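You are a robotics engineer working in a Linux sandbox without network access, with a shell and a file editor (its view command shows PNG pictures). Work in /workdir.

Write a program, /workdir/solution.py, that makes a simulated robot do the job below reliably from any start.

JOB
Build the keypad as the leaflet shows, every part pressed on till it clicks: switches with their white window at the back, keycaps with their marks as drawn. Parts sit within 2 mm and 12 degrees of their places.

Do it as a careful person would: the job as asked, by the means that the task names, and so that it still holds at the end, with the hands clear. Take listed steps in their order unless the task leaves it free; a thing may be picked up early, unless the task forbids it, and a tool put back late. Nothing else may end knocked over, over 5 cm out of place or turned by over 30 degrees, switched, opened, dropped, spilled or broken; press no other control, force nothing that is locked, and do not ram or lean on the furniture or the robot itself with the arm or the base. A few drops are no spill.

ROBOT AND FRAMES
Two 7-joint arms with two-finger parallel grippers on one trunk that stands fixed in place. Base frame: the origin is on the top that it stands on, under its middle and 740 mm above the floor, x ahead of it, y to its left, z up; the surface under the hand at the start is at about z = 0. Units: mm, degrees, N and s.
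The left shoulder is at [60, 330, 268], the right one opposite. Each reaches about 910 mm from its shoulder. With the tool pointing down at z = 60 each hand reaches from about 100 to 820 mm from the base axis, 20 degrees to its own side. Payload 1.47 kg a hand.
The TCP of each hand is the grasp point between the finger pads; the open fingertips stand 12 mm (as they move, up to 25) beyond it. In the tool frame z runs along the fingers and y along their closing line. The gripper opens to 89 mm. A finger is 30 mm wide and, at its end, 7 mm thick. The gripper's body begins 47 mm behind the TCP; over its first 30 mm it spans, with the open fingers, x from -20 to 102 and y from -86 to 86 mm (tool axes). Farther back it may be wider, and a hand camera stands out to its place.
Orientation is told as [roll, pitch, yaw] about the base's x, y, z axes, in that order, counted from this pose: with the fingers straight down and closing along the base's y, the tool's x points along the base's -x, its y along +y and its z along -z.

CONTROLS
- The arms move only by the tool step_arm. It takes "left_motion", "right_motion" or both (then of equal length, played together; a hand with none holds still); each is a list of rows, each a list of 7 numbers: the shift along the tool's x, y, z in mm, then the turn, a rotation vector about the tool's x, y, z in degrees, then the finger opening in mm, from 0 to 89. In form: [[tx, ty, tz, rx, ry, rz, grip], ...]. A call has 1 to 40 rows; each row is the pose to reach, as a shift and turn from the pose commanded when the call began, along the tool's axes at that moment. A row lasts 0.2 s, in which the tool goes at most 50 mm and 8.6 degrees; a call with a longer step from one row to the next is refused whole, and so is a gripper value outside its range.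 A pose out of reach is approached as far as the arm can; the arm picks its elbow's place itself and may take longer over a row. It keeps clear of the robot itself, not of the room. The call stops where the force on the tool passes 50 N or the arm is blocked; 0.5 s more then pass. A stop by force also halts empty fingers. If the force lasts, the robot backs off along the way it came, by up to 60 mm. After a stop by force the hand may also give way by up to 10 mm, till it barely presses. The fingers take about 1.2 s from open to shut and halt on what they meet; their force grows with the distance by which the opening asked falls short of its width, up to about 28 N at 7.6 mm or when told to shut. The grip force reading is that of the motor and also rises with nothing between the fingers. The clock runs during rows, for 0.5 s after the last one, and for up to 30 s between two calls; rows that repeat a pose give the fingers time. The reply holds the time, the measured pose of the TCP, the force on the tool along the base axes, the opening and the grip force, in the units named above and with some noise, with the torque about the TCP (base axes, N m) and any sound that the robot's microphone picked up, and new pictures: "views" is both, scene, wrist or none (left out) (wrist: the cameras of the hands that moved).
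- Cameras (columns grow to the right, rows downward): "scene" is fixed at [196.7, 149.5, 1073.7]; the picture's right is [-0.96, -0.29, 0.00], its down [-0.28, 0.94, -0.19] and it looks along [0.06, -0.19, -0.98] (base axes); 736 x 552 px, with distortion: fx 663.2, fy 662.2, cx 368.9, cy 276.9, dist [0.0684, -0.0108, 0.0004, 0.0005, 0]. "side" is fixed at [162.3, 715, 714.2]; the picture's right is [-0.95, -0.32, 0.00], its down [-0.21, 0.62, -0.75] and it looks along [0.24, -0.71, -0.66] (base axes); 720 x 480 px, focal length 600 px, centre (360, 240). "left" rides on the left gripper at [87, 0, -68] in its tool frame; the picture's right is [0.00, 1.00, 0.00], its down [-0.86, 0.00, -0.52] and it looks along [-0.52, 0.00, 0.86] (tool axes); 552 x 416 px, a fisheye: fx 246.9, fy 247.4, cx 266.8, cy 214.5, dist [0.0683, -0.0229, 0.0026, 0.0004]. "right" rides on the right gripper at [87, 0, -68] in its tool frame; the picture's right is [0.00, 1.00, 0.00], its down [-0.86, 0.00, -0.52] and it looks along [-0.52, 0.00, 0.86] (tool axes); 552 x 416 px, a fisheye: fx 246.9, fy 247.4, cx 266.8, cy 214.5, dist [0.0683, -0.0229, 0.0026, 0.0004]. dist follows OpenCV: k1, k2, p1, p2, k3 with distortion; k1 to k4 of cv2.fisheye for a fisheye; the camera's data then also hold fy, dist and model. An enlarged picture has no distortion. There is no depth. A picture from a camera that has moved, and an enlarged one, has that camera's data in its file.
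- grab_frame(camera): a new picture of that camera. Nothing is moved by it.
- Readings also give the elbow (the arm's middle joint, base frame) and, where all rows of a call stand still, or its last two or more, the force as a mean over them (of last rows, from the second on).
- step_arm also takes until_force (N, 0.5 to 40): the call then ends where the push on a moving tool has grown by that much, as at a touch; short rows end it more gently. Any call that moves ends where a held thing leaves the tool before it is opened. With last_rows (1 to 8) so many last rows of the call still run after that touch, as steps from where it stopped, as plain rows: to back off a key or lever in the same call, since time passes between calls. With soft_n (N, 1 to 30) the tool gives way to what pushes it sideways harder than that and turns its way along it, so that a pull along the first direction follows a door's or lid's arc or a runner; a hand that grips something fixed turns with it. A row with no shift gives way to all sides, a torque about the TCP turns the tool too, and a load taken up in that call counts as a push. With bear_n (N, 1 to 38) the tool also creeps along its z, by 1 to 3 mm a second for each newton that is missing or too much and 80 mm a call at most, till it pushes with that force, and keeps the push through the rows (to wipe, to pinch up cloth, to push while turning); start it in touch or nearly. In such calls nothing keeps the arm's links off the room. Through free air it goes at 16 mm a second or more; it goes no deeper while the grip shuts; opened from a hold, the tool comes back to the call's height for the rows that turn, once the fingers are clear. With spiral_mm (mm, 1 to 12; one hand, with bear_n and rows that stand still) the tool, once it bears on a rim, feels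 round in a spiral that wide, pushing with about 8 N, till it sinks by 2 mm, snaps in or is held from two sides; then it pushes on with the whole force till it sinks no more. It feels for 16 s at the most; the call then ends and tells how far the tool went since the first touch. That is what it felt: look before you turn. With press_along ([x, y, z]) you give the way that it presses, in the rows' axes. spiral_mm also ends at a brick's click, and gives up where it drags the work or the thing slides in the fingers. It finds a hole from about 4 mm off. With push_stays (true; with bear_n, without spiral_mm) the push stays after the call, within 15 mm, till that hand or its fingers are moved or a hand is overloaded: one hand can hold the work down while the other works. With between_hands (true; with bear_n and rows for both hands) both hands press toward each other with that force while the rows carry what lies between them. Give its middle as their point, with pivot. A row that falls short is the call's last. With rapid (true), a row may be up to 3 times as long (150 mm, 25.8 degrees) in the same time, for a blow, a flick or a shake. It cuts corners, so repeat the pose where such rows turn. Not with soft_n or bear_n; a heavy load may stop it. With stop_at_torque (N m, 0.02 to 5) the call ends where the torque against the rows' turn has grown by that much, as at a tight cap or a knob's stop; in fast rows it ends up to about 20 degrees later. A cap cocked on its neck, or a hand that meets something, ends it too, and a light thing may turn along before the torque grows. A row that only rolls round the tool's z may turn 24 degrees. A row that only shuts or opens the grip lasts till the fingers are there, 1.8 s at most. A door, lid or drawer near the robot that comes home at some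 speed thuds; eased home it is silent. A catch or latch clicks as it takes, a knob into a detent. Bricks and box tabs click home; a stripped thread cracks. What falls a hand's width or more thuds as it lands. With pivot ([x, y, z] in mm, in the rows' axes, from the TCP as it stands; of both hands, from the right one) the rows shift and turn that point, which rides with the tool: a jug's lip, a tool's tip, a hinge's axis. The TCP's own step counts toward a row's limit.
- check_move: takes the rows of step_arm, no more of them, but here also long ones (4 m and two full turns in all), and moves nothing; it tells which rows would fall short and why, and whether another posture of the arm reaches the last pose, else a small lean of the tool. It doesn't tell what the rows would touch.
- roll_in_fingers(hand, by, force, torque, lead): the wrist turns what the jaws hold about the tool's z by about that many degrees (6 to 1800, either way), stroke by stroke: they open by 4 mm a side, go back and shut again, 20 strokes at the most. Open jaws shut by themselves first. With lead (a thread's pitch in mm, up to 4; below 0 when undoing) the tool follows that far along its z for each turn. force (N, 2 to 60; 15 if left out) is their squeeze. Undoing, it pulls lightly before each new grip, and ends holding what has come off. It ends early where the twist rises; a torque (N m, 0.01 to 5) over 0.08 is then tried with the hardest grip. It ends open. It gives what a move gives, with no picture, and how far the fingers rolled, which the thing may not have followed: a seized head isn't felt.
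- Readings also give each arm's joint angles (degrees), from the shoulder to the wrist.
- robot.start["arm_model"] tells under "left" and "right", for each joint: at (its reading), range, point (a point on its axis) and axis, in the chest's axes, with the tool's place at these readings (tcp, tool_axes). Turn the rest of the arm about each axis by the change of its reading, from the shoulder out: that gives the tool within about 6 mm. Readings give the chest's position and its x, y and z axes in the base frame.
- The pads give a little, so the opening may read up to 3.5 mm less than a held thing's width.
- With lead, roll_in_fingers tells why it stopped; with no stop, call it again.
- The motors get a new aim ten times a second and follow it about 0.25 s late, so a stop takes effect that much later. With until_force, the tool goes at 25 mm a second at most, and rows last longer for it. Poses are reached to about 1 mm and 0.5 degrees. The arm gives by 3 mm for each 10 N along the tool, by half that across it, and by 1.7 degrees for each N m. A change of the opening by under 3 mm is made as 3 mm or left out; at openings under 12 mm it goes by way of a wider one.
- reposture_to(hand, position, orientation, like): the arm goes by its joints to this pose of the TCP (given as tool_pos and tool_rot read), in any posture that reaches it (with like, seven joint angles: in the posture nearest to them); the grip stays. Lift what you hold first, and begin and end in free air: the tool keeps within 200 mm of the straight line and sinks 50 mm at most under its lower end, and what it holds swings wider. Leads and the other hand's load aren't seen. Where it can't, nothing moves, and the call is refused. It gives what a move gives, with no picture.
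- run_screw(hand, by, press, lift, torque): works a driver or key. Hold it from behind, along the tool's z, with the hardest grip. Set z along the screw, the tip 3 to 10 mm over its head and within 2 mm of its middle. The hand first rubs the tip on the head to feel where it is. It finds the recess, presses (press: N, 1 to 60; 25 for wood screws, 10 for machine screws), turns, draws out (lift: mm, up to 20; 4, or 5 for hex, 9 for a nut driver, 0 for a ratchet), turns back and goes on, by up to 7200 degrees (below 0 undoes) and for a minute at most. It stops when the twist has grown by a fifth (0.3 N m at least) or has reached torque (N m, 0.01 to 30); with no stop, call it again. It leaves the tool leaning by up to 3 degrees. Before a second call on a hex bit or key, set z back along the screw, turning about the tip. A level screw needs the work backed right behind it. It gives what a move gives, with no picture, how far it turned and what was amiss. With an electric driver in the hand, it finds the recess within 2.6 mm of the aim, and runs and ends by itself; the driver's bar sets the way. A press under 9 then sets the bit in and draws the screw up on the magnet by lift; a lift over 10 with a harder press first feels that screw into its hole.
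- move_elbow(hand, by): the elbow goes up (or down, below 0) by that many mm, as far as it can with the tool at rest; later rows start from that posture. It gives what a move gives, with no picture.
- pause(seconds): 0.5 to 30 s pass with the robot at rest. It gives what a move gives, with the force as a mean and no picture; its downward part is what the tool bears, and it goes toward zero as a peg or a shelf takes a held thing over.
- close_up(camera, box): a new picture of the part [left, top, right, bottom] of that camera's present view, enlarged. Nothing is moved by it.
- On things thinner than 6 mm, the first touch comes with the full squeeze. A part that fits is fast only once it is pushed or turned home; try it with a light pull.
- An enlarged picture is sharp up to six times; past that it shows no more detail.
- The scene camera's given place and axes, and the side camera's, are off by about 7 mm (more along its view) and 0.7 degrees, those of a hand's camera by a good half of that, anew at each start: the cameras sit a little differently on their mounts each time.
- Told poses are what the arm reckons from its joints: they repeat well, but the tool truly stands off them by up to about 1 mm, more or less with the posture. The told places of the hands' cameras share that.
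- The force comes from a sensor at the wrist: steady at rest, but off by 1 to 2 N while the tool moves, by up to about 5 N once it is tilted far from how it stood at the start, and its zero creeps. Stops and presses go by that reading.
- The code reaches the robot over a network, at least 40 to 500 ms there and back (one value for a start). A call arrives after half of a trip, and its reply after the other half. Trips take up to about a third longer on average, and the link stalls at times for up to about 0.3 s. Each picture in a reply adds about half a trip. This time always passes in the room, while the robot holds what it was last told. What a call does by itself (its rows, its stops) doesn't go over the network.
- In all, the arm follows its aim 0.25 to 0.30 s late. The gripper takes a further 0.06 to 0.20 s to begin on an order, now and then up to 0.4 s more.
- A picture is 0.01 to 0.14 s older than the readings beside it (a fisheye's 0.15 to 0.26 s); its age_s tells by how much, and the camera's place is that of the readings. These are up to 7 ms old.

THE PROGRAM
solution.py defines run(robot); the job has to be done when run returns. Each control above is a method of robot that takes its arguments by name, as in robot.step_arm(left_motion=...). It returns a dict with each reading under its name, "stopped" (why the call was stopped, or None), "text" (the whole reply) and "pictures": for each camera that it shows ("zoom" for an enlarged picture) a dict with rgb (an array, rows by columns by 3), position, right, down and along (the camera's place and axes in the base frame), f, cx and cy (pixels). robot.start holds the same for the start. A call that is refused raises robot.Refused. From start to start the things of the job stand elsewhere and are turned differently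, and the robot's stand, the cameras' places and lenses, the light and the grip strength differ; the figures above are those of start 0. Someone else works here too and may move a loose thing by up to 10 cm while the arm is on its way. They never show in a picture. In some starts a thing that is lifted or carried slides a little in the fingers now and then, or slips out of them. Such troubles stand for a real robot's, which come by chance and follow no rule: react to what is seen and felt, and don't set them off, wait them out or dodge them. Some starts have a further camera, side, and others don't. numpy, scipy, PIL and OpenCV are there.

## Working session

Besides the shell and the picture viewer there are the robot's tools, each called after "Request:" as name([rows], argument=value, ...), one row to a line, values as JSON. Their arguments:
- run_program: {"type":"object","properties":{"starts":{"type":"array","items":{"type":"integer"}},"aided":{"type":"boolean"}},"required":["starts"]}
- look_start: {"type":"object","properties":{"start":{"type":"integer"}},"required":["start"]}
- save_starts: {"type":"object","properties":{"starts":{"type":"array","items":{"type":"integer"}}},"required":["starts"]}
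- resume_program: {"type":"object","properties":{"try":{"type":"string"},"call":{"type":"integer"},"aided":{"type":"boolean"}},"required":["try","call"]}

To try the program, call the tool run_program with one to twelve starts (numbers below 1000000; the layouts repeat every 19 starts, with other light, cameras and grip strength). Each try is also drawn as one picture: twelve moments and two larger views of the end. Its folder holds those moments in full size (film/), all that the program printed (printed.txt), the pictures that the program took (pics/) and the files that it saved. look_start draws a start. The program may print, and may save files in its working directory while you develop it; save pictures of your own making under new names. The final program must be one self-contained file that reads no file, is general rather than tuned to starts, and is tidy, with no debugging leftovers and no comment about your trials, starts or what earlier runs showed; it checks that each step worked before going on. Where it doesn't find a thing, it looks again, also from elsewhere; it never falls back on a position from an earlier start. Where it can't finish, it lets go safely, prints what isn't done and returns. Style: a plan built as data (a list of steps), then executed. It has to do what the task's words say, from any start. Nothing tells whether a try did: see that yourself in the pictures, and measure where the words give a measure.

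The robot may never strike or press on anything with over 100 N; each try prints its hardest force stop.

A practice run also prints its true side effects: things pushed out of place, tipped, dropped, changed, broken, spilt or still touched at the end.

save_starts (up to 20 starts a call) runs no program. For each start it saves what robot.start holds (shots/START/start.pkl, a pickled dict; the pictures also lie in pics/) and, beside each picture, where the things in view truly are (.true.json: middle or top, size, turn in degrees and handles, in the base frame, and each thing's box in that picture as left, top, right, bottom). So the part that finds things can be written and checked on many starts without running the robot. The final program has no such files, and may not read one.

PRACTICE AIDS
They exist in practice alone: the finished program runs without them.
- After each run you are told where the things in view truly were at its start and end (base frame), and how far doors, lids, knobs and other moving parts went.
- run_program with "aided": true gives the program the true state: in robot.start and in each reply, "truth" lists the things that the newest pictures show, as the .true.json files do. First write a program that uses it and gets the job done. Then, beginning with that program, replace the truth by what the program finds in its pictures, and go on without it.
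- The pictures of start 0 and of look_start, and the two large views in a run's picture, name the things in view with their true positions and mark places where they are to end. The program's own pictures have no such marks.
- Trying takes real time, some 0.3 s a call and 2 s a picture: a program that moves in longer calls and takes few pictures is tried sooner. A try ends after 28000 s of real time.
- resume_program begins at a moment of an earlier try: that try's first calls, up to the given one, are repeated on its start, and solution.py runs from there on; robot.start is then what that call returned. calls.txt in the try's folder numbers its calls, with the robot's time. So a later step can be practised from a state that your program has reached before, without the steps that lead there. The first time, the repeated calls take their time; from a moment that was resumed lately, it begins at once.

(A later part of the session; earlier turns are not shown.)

View /workdir/dev/v.png

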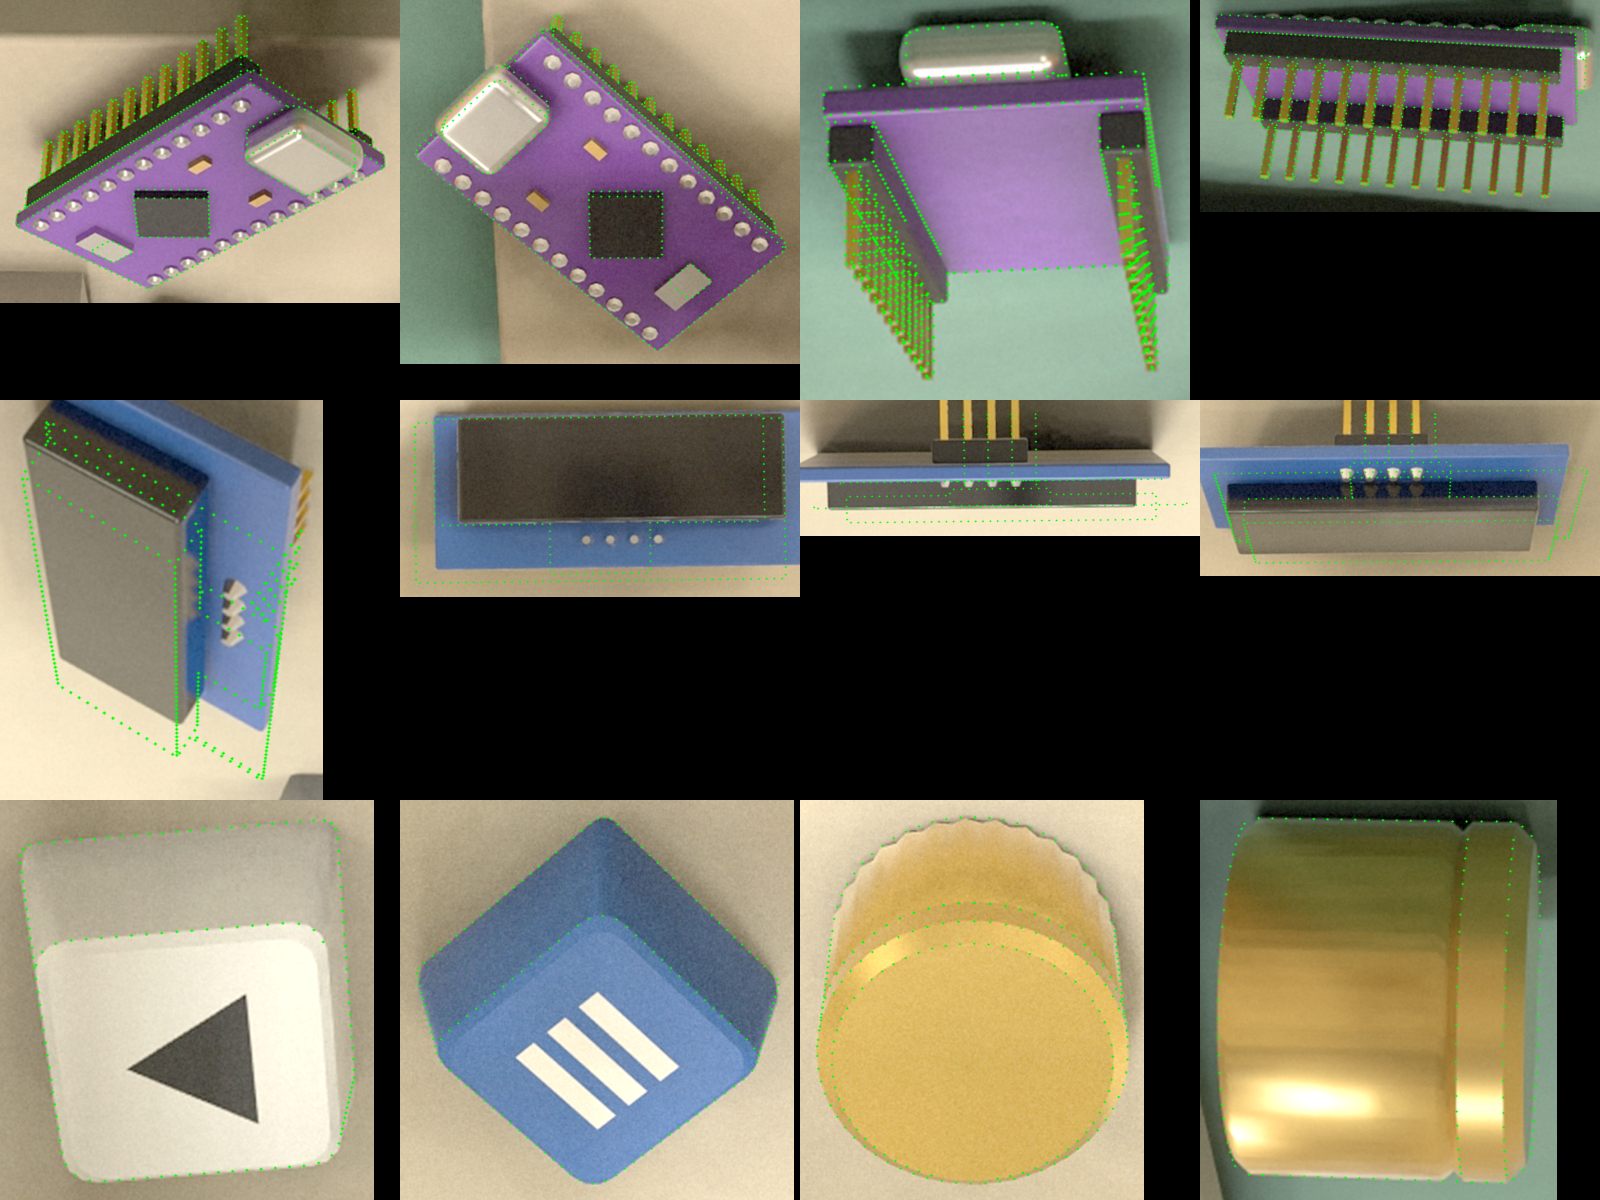

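View /workdir/dev/v1.png

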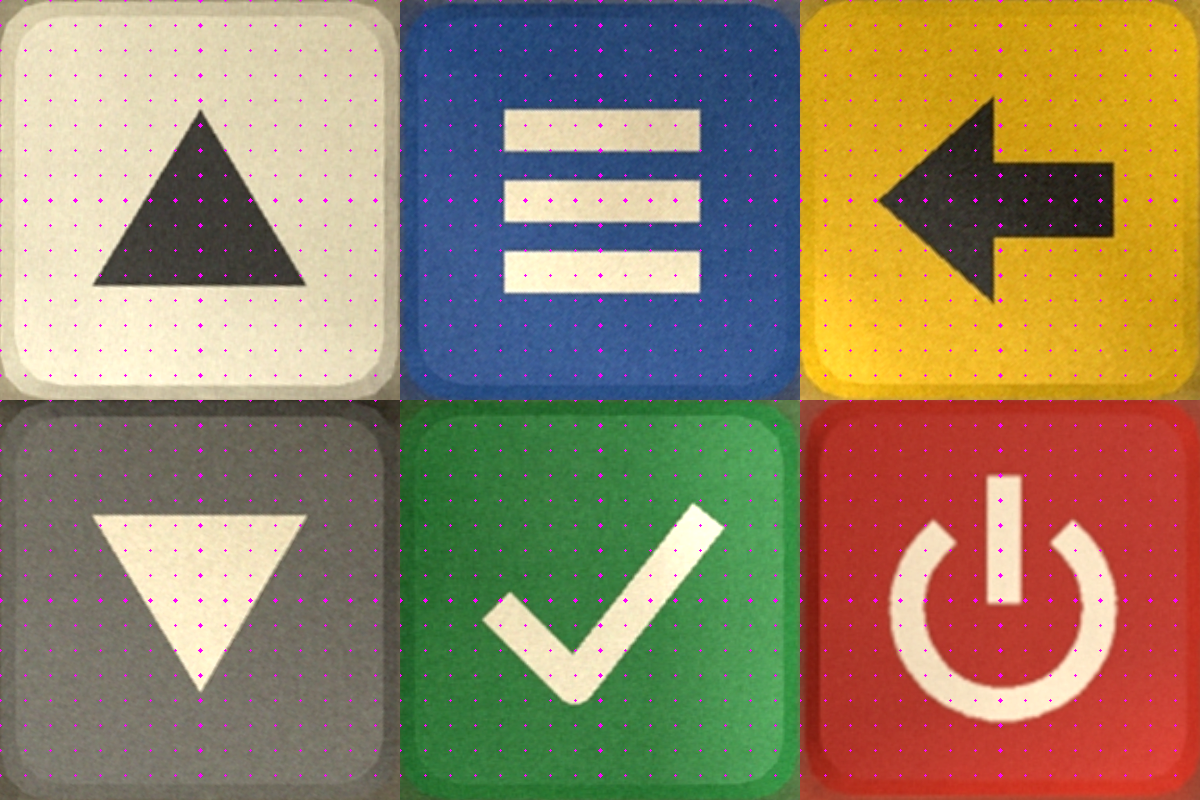

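```bash
cd /workdir; ls -la . src dev runs; cat src/s1_geometry.py src/s2_shape.py
```

```text
.:
total 44
drwxr-xr-x  8 agent agent 4096 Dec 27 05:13 .
drwxr-xr-x 22 root  root  4096 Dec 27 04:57 ..
drwxr-xr-x  2 agent agent 4096 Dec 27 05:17 dev
drwxr-xr-x  2 agent agent 4096 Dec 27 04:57 pics
drwxr-xr-x 11 agent agent 4096 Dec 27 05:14 runs
drwxr-xr-x 21 agent agent 4096 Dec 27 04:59 shots
-rw-r--r--  1 agent agent 7242 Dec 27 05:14 solution.py
drwxr-xr-x  2 agent agent 4096 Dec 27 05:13 src
drwxr-xr-x  3 agent agent 4096 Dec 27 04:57 start0

dev:
total 19660
drwxr-xr-x 2 agent agent    4096 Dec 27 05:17 .
drwxr-xr-x 8 agent agent    4096 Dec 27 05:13 ..
-rw-r--r-- 1 agent agent    2845 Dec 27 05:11 ba0.py
-rw-r--r-- 1 agent agent    5234 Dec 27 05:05 base.py
-rw-r--r-- 1 agent agent    1119 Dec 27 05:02 cam.py
-rw-r--r-- 1 agent agent    1115 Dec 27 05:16 corr.pkl
-rw-r--r-- 1 agent agent     256 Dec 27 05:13 corrL36.npy
-rw-r--r-- 1 agent agent    1924 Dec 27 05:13 fit_case.py
-rw-r--r-- 1 agent agent    1386 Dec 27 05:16 fit_case_model.py
-rw-r--r-- 1 agent agent    3536 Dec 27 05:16 fit_parts.py
-rw-r--r-- 1 agent agent     882 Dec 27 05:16 fp2.py
-rw-r--r-- 1 agent agent    2128 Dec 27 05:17 fp3.py
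-rw-r--r-- 1 agent agent     184 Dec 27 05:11 he_left36.npy
-rw-r--r-- 1 agent agent 3379385 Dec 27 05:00 m0.png
-rw-r--r-- 1 agent agent 3289921 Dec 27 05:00 m1.png
-rw-r--r-- 1 agent agent 3695023 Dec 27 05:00 m2.png
-rw-r--r-- 1 agent agent 3626359 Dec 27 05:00 m3.png
-rw-r--r-- 1 agent agent 2704907 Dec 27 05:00 m4.png
-rw-r--r-- 1 agent agent    3471 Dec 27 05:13 mdl.py
-rw-r--r-- 1 agent agent     920 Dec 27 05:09 mont.py
-rw-r--r-- 1 agent agent     762 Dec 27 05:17 swT.pkl
-rw-r--r-- 1 agent agent 2127195 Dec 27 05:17 v.png
-rw-r--r-- 1 agent agent 1217975 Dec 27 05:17 v1.png

runs:
total 52
drwxr-xr-x 11 agent agent  4096 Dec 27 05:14 .
drwxr-xr-x  8 agent agent  4096 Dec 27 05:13 ..
drwxr-xr-x  3 agent agent  4096 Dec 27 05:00 002_start10
drwxr-xr-x  4 agent agent  4096 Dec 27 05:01 003_start17
drwxr-xr-x  4 agent agent  4096 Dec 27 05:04 004_start17
drwxr-xr-x  4 agent agent  4096 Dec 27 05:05 005_start36
drwxr-xr-x  4 agent agent  4096 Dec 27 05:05 006_start36
drwxr-xr-x  4 agent agent 12288 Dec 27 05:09 007_start36
drwxr-xr-x  4 agent agent  4096 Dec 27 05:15 008_start1
drwxr-xr-x  4 agent agent  4096 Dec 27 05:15 008_start12
drwxr-xr-x  4 agent agent  4096 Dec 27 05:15 008_start7

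src:
total 28
drwxr-xr-x 2 agent agent 4096 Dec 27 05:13 .
drwxr-xr-x 8 agent agent 4096 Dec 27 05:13 ..
-rw-r--r-- 1 agent agent 1846 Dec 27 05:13 s1_geometry.py
-rw-r--r-- 1 agent agent 5364 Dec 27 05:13 s2_shape.py
-rw-r--r-- 1 agent agent 6822 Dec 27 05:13 s4_view.py
import itertools
import math

import cv2
import numpy as np
from scipy import ndimage
from scipy.spatial.transform import Rotation

# ----------------------------------------------------------------------------------------------
# Poses: 4 x 4 matrices, in mm
# ----------------------------------------------------------------------------------------------

X, Y, Z = np.eye(3)
DOWN = np.diag([-1.0, 1.0, -1.0])  # the tool's axes at roll, pitch and yaw 0


def unit(v):
    return v / (np.linalg.norm(v, axis=-1, keepdims=True) + 1e-12)


def turn(axis, degrees=1.0):
    """Rotation matrix of the rotation vector axis * degrees."""
    return cv2.Rodrigues(np.radians(degrees) * np.asarray(axis, float))[0]


def turn_of(R):
    """Rotation vector of a matrix, in degrees."""
    return Rotation.from_matrix(R).as_rotvec(degrees=True)


def pose(R=np.eye(3), p=(0, 0, 0)):
    T = np.eye(4)
    T[:3, :3], T[:3, 3] = R, p
    return T


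def flat_pose(x, y, z, yaw=0.0):
    return pose(turn(Z, yaw), (x, y, z))


def inv(T):
    return pose(T[:3, :3].T, -T[:3, :3].T @ T[:3, 3])


def apply(T, points):
    return np.asarray(points, float) @ T[:3, :3].T + T[:3, 3]


def shifted(T, by):
    return pose(T[:3, :3], T[:3, 3] + by)


def twisted(T, twist):
    """T shifted by twist[:3] and turned by twist[3:] degrees, along its own axes."""
    return T @ pose(turn(twist[3:]), twist[:3])


def twist_between(A, B):
    D = inv(A) @ B
    return np.r_[D[:3, 3], turn_of(D[:3, :3])]


def apart(A, B):
    """Distance and angle between two poses."""
    cos = (np.trace(A[:3, :3].T @ B[:3, :3]) - 1) / 2
    return np.linalg.norm(A[:3, 3] - B[:3, 3]), math.degrees(math.acos(np.clip(cos, -1, 1)))


def yaw_of(T):
    return math.degrees(math.atan2(T[1, 0], T[0, 0]))


def tilt_of(T):
    return math.degrees(math.acos(np.clip(T[2, 2], -1, 1)))
from s1_geometry import *

# ----------------------------------------------------------------------------------------------
# Shapes: convex solids and flat prints on them
# ----------------------------------------------------------------------------------------------


def rect(w, d, z, r=0.0, at=(0, 0), steps=4):
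    """Outline of a rectangle at height z, its corners rounded by r."""
    points = []
    for k, (sx, sy) in enumerate([(1, 1), (-1, 1), (-1, -1), (1, -1)]):
        for a in np.radians(90 * k + np.linspace(0, 90, steps if r else 1)):
            points.append([at[0] + sx * (w / 2 - r) + r * math.cos(a),
                           at[1] + sy * (d / 2 - r) + r * math.sin(a), z])
    return np.array(points)


def circle(r, z, at=(0, 0), n=16, phase=0.0):
    a = np.radians(phase + np.arange(n) * 360 / n)
    return np.c_[at[0] + r * np.cos(a), at[1] + r * np.sin(a), np.full(n, z)]


def outline(z, *points):
    return np.c_[np.array(points, float), np.full(len(points), z)]


def face_normal(polygon):
    centred = polygon - polygon.mean(0)
    return unit(np.cross(centred, np.roll(centred, -1, 0)).sum(0))


class Solid:
    """A convex body through a stack of outlines, from the bottom up."""

    def __init__(self, colour, *rings):
        self.colour, self.rings = colour, np.array(rings)
        n = self.rings.shape[1]
        self.faces = [np.array([low[i], low[(i + 1) % n], high[(i + 1) % n], high[i]])
                      for low, high in zip(rings, rings[1:]) for i in range(n)]
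        self.faces += [rings[0][::-1], rings[-1]]
        self.normals = np.array([face_normal(f) for f in self.faces])
        self.offsets = np.array([f[0] @ m for f, m in zip(self.faces, self.normals)])
        self.corners = self.rings.reshape(-1, 3)

    def edges(self):
        """Each edge's ends and the normals of the two faces that meet there."""
        k, n = self.rings.shape[:2]
        side = self.normals[:-2].reshape(k - 1, n, 3)
        for j, i in itertools.product(range(k), range(n)):
            below = side[j - 1, i] if j else self.normals[-2]
            above = side[j, i] if j < k - 1 else self.normals[-1]
            yield self.rings[j, i], self.rings[j, (i + 1) % n], below, above
            if j < k - 1:
                yield self.rings[j, i], self.rings[j + 1, i], side[j, i - 1], side[j, i]

    def hides(self, points, rays, skin=0.06):
        """Which of the rays from these points pass through the body."""
        room = self.offsets - skin - points @ self.normals.T
        rate = rays @ self.normals.T
        rate[np.abs(rate) < 1e-9] = 1e-9
        t = room / rate
        enter = np.where(rate < 0, t, 0.0).max(1)
        return np.where(rate > 0, t, np.inf).min(1) > np.maximum(enter, 0.0)


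def block(colour, w, d, z0, z1, r=0.0, at=(0, 0)):
    return Solid(colour, rect(w, d, z0, r, at), rect(w, d, z1, r, at))


class Print:
    """A flat patch on a face; sign is +1 where it is lighter than the face and -1 where darker."""

    def __init__(self, colour, polygon, sign=0):
        self.colour, self.polygon, self.sign = colour, polygon, sign
        self.normal = face_normal(polygon)

    def edges(self):
        for a, b in zip(self.polygon, np.roll(self.polygon, -1, 0)):
            yield a, b, self.normal, self.normal


class Shape:
    """A thing's looks, sampled along its edges. Details are small solids that hide nothing."""

    def __init__(self, solids, prints=(), details=(), spacing=0.8):
        self.solids, self.prints, self.details = list(solids), list(prints), list(details)
        self.corners = np.vstack([s.corners for s in self.solids + self.details])
        self.centre = (self.corners.min(0) + self.corners.max(0)) / 2
        self.radius = np.linalg.norm(self.corners - self.centre, axis=1).max()
        rows = []
        for item in self.solids + self.details + self.prints:
            printed = isinstance(item, Print)
            for a, b, n1, n2 in item.edges():
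                length = np.linalg.norm(b - a)
                count = max(1, round(length / spacing))
                crease = printed or n1 @ n2 < 0.8
                for t in (np.arange(count) + 0.5) / count:
                    rows.append(np.r_[a + t * (b - a), (b - a) / length, n1, n2, length / count,
                                      crease, item.sign if printed else 0])
        rows = np.array(rows)
        self.points, self.along, self.normal1, self.normal2 = np.hsplit(rows[:, :12], 4)
        self.length, self.crease, self.sign = rows[:, 12], rows[:, 13] > 0, rows[:, 14]

    def hides(self, points, eye):
        """Which points are hidden from the eye, all in the shape's own frame."""
        hidden = np.zeros(len(points), bool)
        rays = unit(eye - points)
        for solid in self.solids:
            hidden |= solid.hides(points, rays)
        return hidden

    def edges_seen_from(self, eye):
        """Indices of the edge samples that show from there: outlines and sharp creases."""
        rays = unit(eye - self.points)
        front1, front2 = (rays * self.normal1).sum(1), (rays * self.normal2).sum(1)
        showing = ((front1 > 0) != (front2 > 0)) | (self.crease & (np.minimum(front1, front2) > 0.15))
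        index = np.flatnonzero(showing & (np.abs((rays * self.along).sum(1)) < 0.95))
        return index[~self.hides(self.points[index], eye)]
```

```bash
cd /workdir; cat src/s4_view.py; cat dev/base.py
```

```text
from s2_shape import *

# ----------------------------------------------------------------------------------------------
# Pictures, and fitting a shape's edges to them
# ----------------------------------------------------------------------------------------------


def camera_pose(picture):
    axes = np.array([picture["right"], picture["down"], picture["along"]], float).T
    return pose(Rotation.from_matrix(axes).as_matrix(), picture["position"])


class View:
    """An enlarged picture of a hand's camera. The lens holds that camera's calibration."""

    def __init__(self, picture, lens, blockers=()):
        self.rgb, self.f = picture["rgb"], picture["f"]
        self.middle = np.array([picture["cx"], picture["cy"]]) - 0.5
        self.told, self.lens = camera_pose(picture), lens
        self.blockers = list(blockers)  # (shape, pose) of what may stand in the way
        self.floor = 0.12 * np.percentile(self.rgb[::4, ::4], 90) + 4
        self.blurred = {}

    @property
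    def camera(self):
        return self.told @ self.lens.correction

    def pixels(self, points):
        q = apply(inv(self.camera), points)
        return q[..., :2] / np.maximum(q[..., 2:], 1.0) * self.f + self.middle

    def rays(self, pixels):
        flat = (np.asarray(pixels, float) - self.middle) / self.f
        return np.concatenate([flat, np.ones_like(flat[..., :1])], -1) @ self.camera[:3, :3].T

    def on_level(self, pixels, z):
        """Where the rays through these pixels meet the level z."""
        rays, eye = self.rays(pixels), self.camera[:3, 3]
        return eye + rays * ((z - eye[2]) / np.minimum(rays[..., 2:], -1e-3))

    def inside(self, pixels, margin=0):
        size = np.array(self.rgb.shape[1::-1]) - 1
        return ((pixels >= margin) & (pixels <= size - margin)).all(-1)

    def clear(self, points):
        """Which of these points no blocker hides."""
        free = np.ones(len(points), bool)
        for shape, T in self.blockers:
            back = inv(T)
            free &= ~shape.hides(apply(back, points), apply(back, self.camera[:3, 3]))
        return free

    def smoothed(self, blur):
        """The picture blurred by about that many pixels."""
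        blur = round(max(1.0, blur) * 2) / 2
        if blur not in self.blurred:
            self.blurred[blur] = cv2.GaussianBlur(self.rgb.astype(np.float32), (0, 0), blur)
        return self.blurred[blur], blur


def sample(image, pixels):
    pixels = pixels.astype(np.float32)
    return cv2.remap(image, pixels[..., 0], pixels[..., 1], cv2.INTER_LINEAR, borderMode=cv2.BORDER_REPLICATE)


def edges_showing(view, shape, T):
    index = shape.edges_seen_from(apply(inv(T), view.camera[:3, 3]))
    index = index[view.inside(view.pixels(apply(T, shape.points[index])), 6)]
    return index[view.clear(apply(T, shape.points[index]))]


def match_edges(view, shape, T, index, reach):
    """Looks for an edge of the picture within about reach mm of each edge sample.

    Gives, in the camera's frame, the normal of the plane through each edge found, its strength
    from 0 to 1 and how far off the sample it lies (mm)."""
    if not len(index):
        return np.zeros((0, 3)), np.zeros(0), np.zeros(0)
    local = inv(view.camera) @ T
    q, along = apply(local, shape.points[index]), shape.along[index] @ local[:3, :3].T
    flat = q[:, :2] / q[:, 2:]
    tangent = unit(along[:, :2] - flat * along[:, 2:])
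    normal = np.c_[tangent[:, 1], -tangent[:, 0]]
    scale = view.f / np.median(q[:, 2])
    image, blur = view.smoothed(max(0.12, reach / 5) * scale)
    step = 0.7 * blur
    count = math.ceil(max(2.2 * reach * scale / step, 2)) + 2
    offsets = np.arange(-count, count + 1) * step
    line = (flat * view.f + view.middle)[:, None] + offsets[:, None] * normal[:, None]
    aside = 1.5 * blur * tangent[:, None]
    profile = (sample(image, line - aside) + sample(image, line) + sample(image, line + aside)) / 3
    change = profile[:, 2:] - profile[:, :-2]
    slope = np.sqrt((change ** 2).mean(2))
    slope[change.sum(2) * shape.sign[index, None] < 0] = 0
    left, mid, right = slope[:, :-2], slope[:, 1:-1], slope[:, 2:]
    contrast = mid / (profile[:, 2:-2].mean(2) + view.floor)
    strength = np.where((mid >= left) & (mid > right), contrast ** 2 / (contrast ** 2 + 0.035 ** 2), 0)
    offsets = offsets[2:-2]
    best = (strength * contrast ** 0.3 * np.exp(-0.5 * (offsets / (reach * scale)) ** 2)).argmax(1)
    pick = np.arange(len(index)), best
    bend = np.minimum(left[pick] - 2 * mid[pick] + right[pick], -1e-9)
    found = offsets[best] + step * np.clip(0.5 * (left[pick] - right[pick]) / bend, -0.5, 0.5)
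    planes = unit(np.c_[normal, -(flat * normal).sum(1) - found / view.f])
    return planes, strength[pick], (planes * q).sum(1)


def edge_equations(view, shape, T, index, reach):
    """Weighted misfits of the edges, and how they change with a twist of the thing and of the camera."""
    planes, strength, off = match_edges(view, shape, T, index, reach)
    weight = np.sqrt(strength * shape.length[index]) / (1 + (off / (0.8 * reach)) ** 2)
    local = inv(view.camera) @ T
    points, own = shape.points[index], planes @ local[:3, :3]
    by_thing = np.c_[own, np.radians(np.cross(points, own))]
    by_camera = -np.c_[planes, np.radians(np.cross(apply(local, points), planes))]
    return weight * off, weight[:, None] * by_thing, weight[:, None] * by_camera


def fit_pose(views, shape, T, reaches=(1.2, 0.9, 0.6, 0.4, 0.3, 0.2, 0.2), prior=None, spread=None):
    """Moves the shape until its edges lie on those of the views.

    With a prior, each of the six coordinates is also drawn toward it, as firmly as spread says."""
    for k, reach in enumerate(reaches):
        if k % 3 == 0:
            showing = [edges_showing(view, shape, T) for view in views]
        normal, pull = np.diag([0.5, 0.5, 0.5, 0.01, 0.01, 0.01]), np.zeros(6)
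        for view, index in zip(views, showing):
            off, by_thing, _ = edge_equations(view, shape, T, index, reach)
            normal, pull = normal + by_thing.T @ by_thing, pull - by_thing.T @ off
        if prior is not None:
            firmness = (0.4 / np.asarray(spread, float)) ** 2
            normal, pull = normal + np.diag(firmness), pull + firmness * twist_between(T, prior)
        T = twisted(T, np.linalg.solve(normal, pull))
    return T


def edge_support(views, shape, T, reach=0.3):
    """The share of the shape's visible edge length that the views bear out."""
    found = expected = 0.0
    for view in views:
        index = edges_showing(view, shape, T)
        _, strength, off = match_edges(view, shape, T, index, reach)
        found += (shape.length[index] * strength * np.exp(-0.5 * (off / reach) ** 2)).sum()
        expected += shape.length[index].sum()
    return found / (expected + 10)
import math, pickle
import numpy as np
import cv2
from scipy.spatial.transform import Rotation as Rot

DOWN = np.diag([-1.0, 1.0, -1.0])
def rot_of(rpy):
    return Rot.from_euler('xyz', rpy, degrees=True).as_matrix() @ DOWN
def rpy_of(R):
    return [float(a) for a in Rot.from_matrix(R @ DOWN).as_euler('xyz', degrees=True)]
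def Rz(a): return Rot.from_euler('z', a, degrees=True).as_matrix()
def Ry(a): return Rot.from_euler('y', a, degrees=True).as_matrix()
def Rx(a): return Rot.from_euler('x', a, degrees=True).as_matrix()
def expm(v): return cv2.Rodrigues(np.asarray(v, float))[0]
def logm(R): return Rot.from_matrix(R).as_rotvec()
class Kin:
    def __init__(s, start, side):
        m = start['arm_model'][side]; c = np.array(start['chest position'])
        s.at = np.array(m['at']); s.lim = np.array(m['range']); s.pt = np.array(m['point']) + c
        s.ax = np.array(m['axis']); s.ax /= np.linalg.norm(s.ax, axis=1)[:, None]
        s.tcp = np.array(m['tcp']) + c; s.R0 = rot_of(start[side + '_tool_rot']); s.side = side
    def fk(s, q):
        R, t = np.eye(3), np.zeros(3); P, A = [], []
        for p, a, d in zip(s.pt, s.ax, np.radians(q - s.at)):
            P.append(R @ p + t); A.append(R @ a)
            E = expm(a * d); t = t + R @ (p - E @ p); R = R @ E
        return R @ s.tcp + t, R @ s.R0, np.array(P), np.array(A)
    def ik(s, p, R, q, j3=0.0):
        q = np.array(q, float)
        for _ in range(60):
            fp, fR, P, A = s.fk(q)
            e = np.r_[p - fp, 200 * logm(R @ fR.T), (j3 - q[2])]
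            J = np.vstack([np.cross(A, fp - P).T * np.pi / 180, 200 * A.T * np.pi / 180, np.eye(7)[2]])
            d = np.linalg.solve(J.T @ J + 0.01 * np.eye(7), J.T @ e)
            q += d * min(1, 20 / (np.abs(d).max() + 1e-9))
            if np.abs(d).max() < 0.01: break
        q[6] = (q[6] + 180) % 360 - 180
        return q, np.linalg.norm(e[:6])
class Hand:
    def __init__(s, robot, side):
        s.robot, s.side = robot, side; s.kin = Kin(robot.start, side)
        s.read(robot.start); s.p = s.mp.copy(); s.R = s.mR.copy(); s.grip = 89
    def read(s, r):
        s.last = r
        s.mp = np.array(r[s.side + '_tool_pos'], float); s.mR = rot_of(r[s.side + '_tool_rot'])
        s.gap = r[s.side + '_finger_gap']; s.force = np.array(r[s.side+'_force']); s.q = np.array(r[s.side + '_joint angles'])
    def go(s, p=None, R=None, grip=None, step=40, hold=1, **kw):
        p = s.p if p is None else np.array(p, float); R = s.R if R is None else R
        grip = s.grip if grip is None else grip
        d = s.R.T @ (p - s.p); rv = Rot.from_matrix(s.R.T @ R).as_rotvec(degrees=True)
        n = max(1, int(math.ceil(max(np.linalg.norm(d) / step, np.linalg.norm(rv) / 8))))
        rows = [[*map(float, d * k / n), *map(float, rv * k / n), float(grip)] for k in range(1, n + 1)]
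        rows += [rows[-1]] * hold
        r = s.robot.step_arm(**{s.side + '_motion': rows}, **kw)
        s.read(r); s.p, s.R, s.grip = p, R, grip
        if r['stopped']:
            print('STOP', r['stopped']); s.p, s.R = s.mp.copy(), s.mR.copy()
        return r
    def jump(s, p, R, j3=0.0):
        p = np.array(p, float); seed = s.q.copy()
        a = math.degrees(math.atan2(p[1] - s.kin.pt[0][1], p[0] - s.kin.pt[0][0]))
        seed = np.array([a * s.kin.ax[0][2], 0, 0, 120, 0, 60, 0.])
        q, e = s.kin.ik(p, R, seed, j3)
        r = s.robot.reposture_to(hand=s.side, position=p.tolist(), orientation=rpy_of(R), like=q.tolist())
        s.read(r); s.p, s.R = p, R
        if r['stopped']: print('JUMP', r['stopped'])
        return r
CAM_P = np.array([87., 0, -68]); CAM_A = np.array([-0.518, 0, 0.855])
def save(name, pic):
    cv2.imwrite(name + '.png', pic['rgb'][:, :, ::-1])
    pickle.dump(pic, open(name + '.pkl', 'wb'))
def project(pic, P):
    P=np.asarray(P,float)
    M=np.array([pic['right'],pic['down'],pic['along']],float)
    q=(P-np.asarray(pic['position']))@M.T
    z=np.maximum(q[...,2],1e-3)
    x,y=q[...,0]/z,q[...,1]/z
    if pic.get('model')=='fisheye':
        r=np.hypot(q[...,0],q[...,1])+1e-12; t=np.arctan2(r,q[...,2]); k=pic['dist']
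        td=t*(1+k[0]*t**2+k[1]*t**4+k[2]*t**6+k[3]*t**8)
        x,y=q[...,0]/r*td,q[...,1]/r*td
    return np.stack([x*pic['f']+pic['cx'],y*pic.get('fy',pic['f'])+pic['cy']],-1)
def camof(h):
    c = dict(h.robot.start.get('pictures', h.robot.start)[h.side]); c.pop('rgb')
    R0, p0 = rot_of(h.robot.start[h.side + '_tool_rot']), np.array(h.robot.start[h.side + '_tool_pos'])
    T = h.mR @ R0.T
    for k in ('right', 'down', 'along'): c[k] = T @ c[k]
    c['position'] = T @ (c['position'] - p0) + h.mp
    return c
def zoom(h, P, rad, name):
    c = camof(h); uv = project(c, P); half = c['f'] * rad / np.linalg.norm(P - c['position'])
    box = [max(0, uv[0] - half), max(0, uv[1] - half), min(551, uv[0] + half), min(415, uv[1] + half)]
    r = h.robot.close_up(camera=h.side, box=[int(round(b)) for b in box])
    pic = r['pictures']['zoom']; pic['tp'], pic['tR'], pic['side'], pic['gap'], pic['q'] = h.mp, h.mR, h.side, h.gap, h.q
    save(name, pic); return pic
def aim(P, R, dist, off=0):
    d = Ry(off) @ CAM_A
    return np.array(P, float) - R @ (CAM_P + dist * d)
np.set_printoptions(suppress=True, linewidth=200)
```

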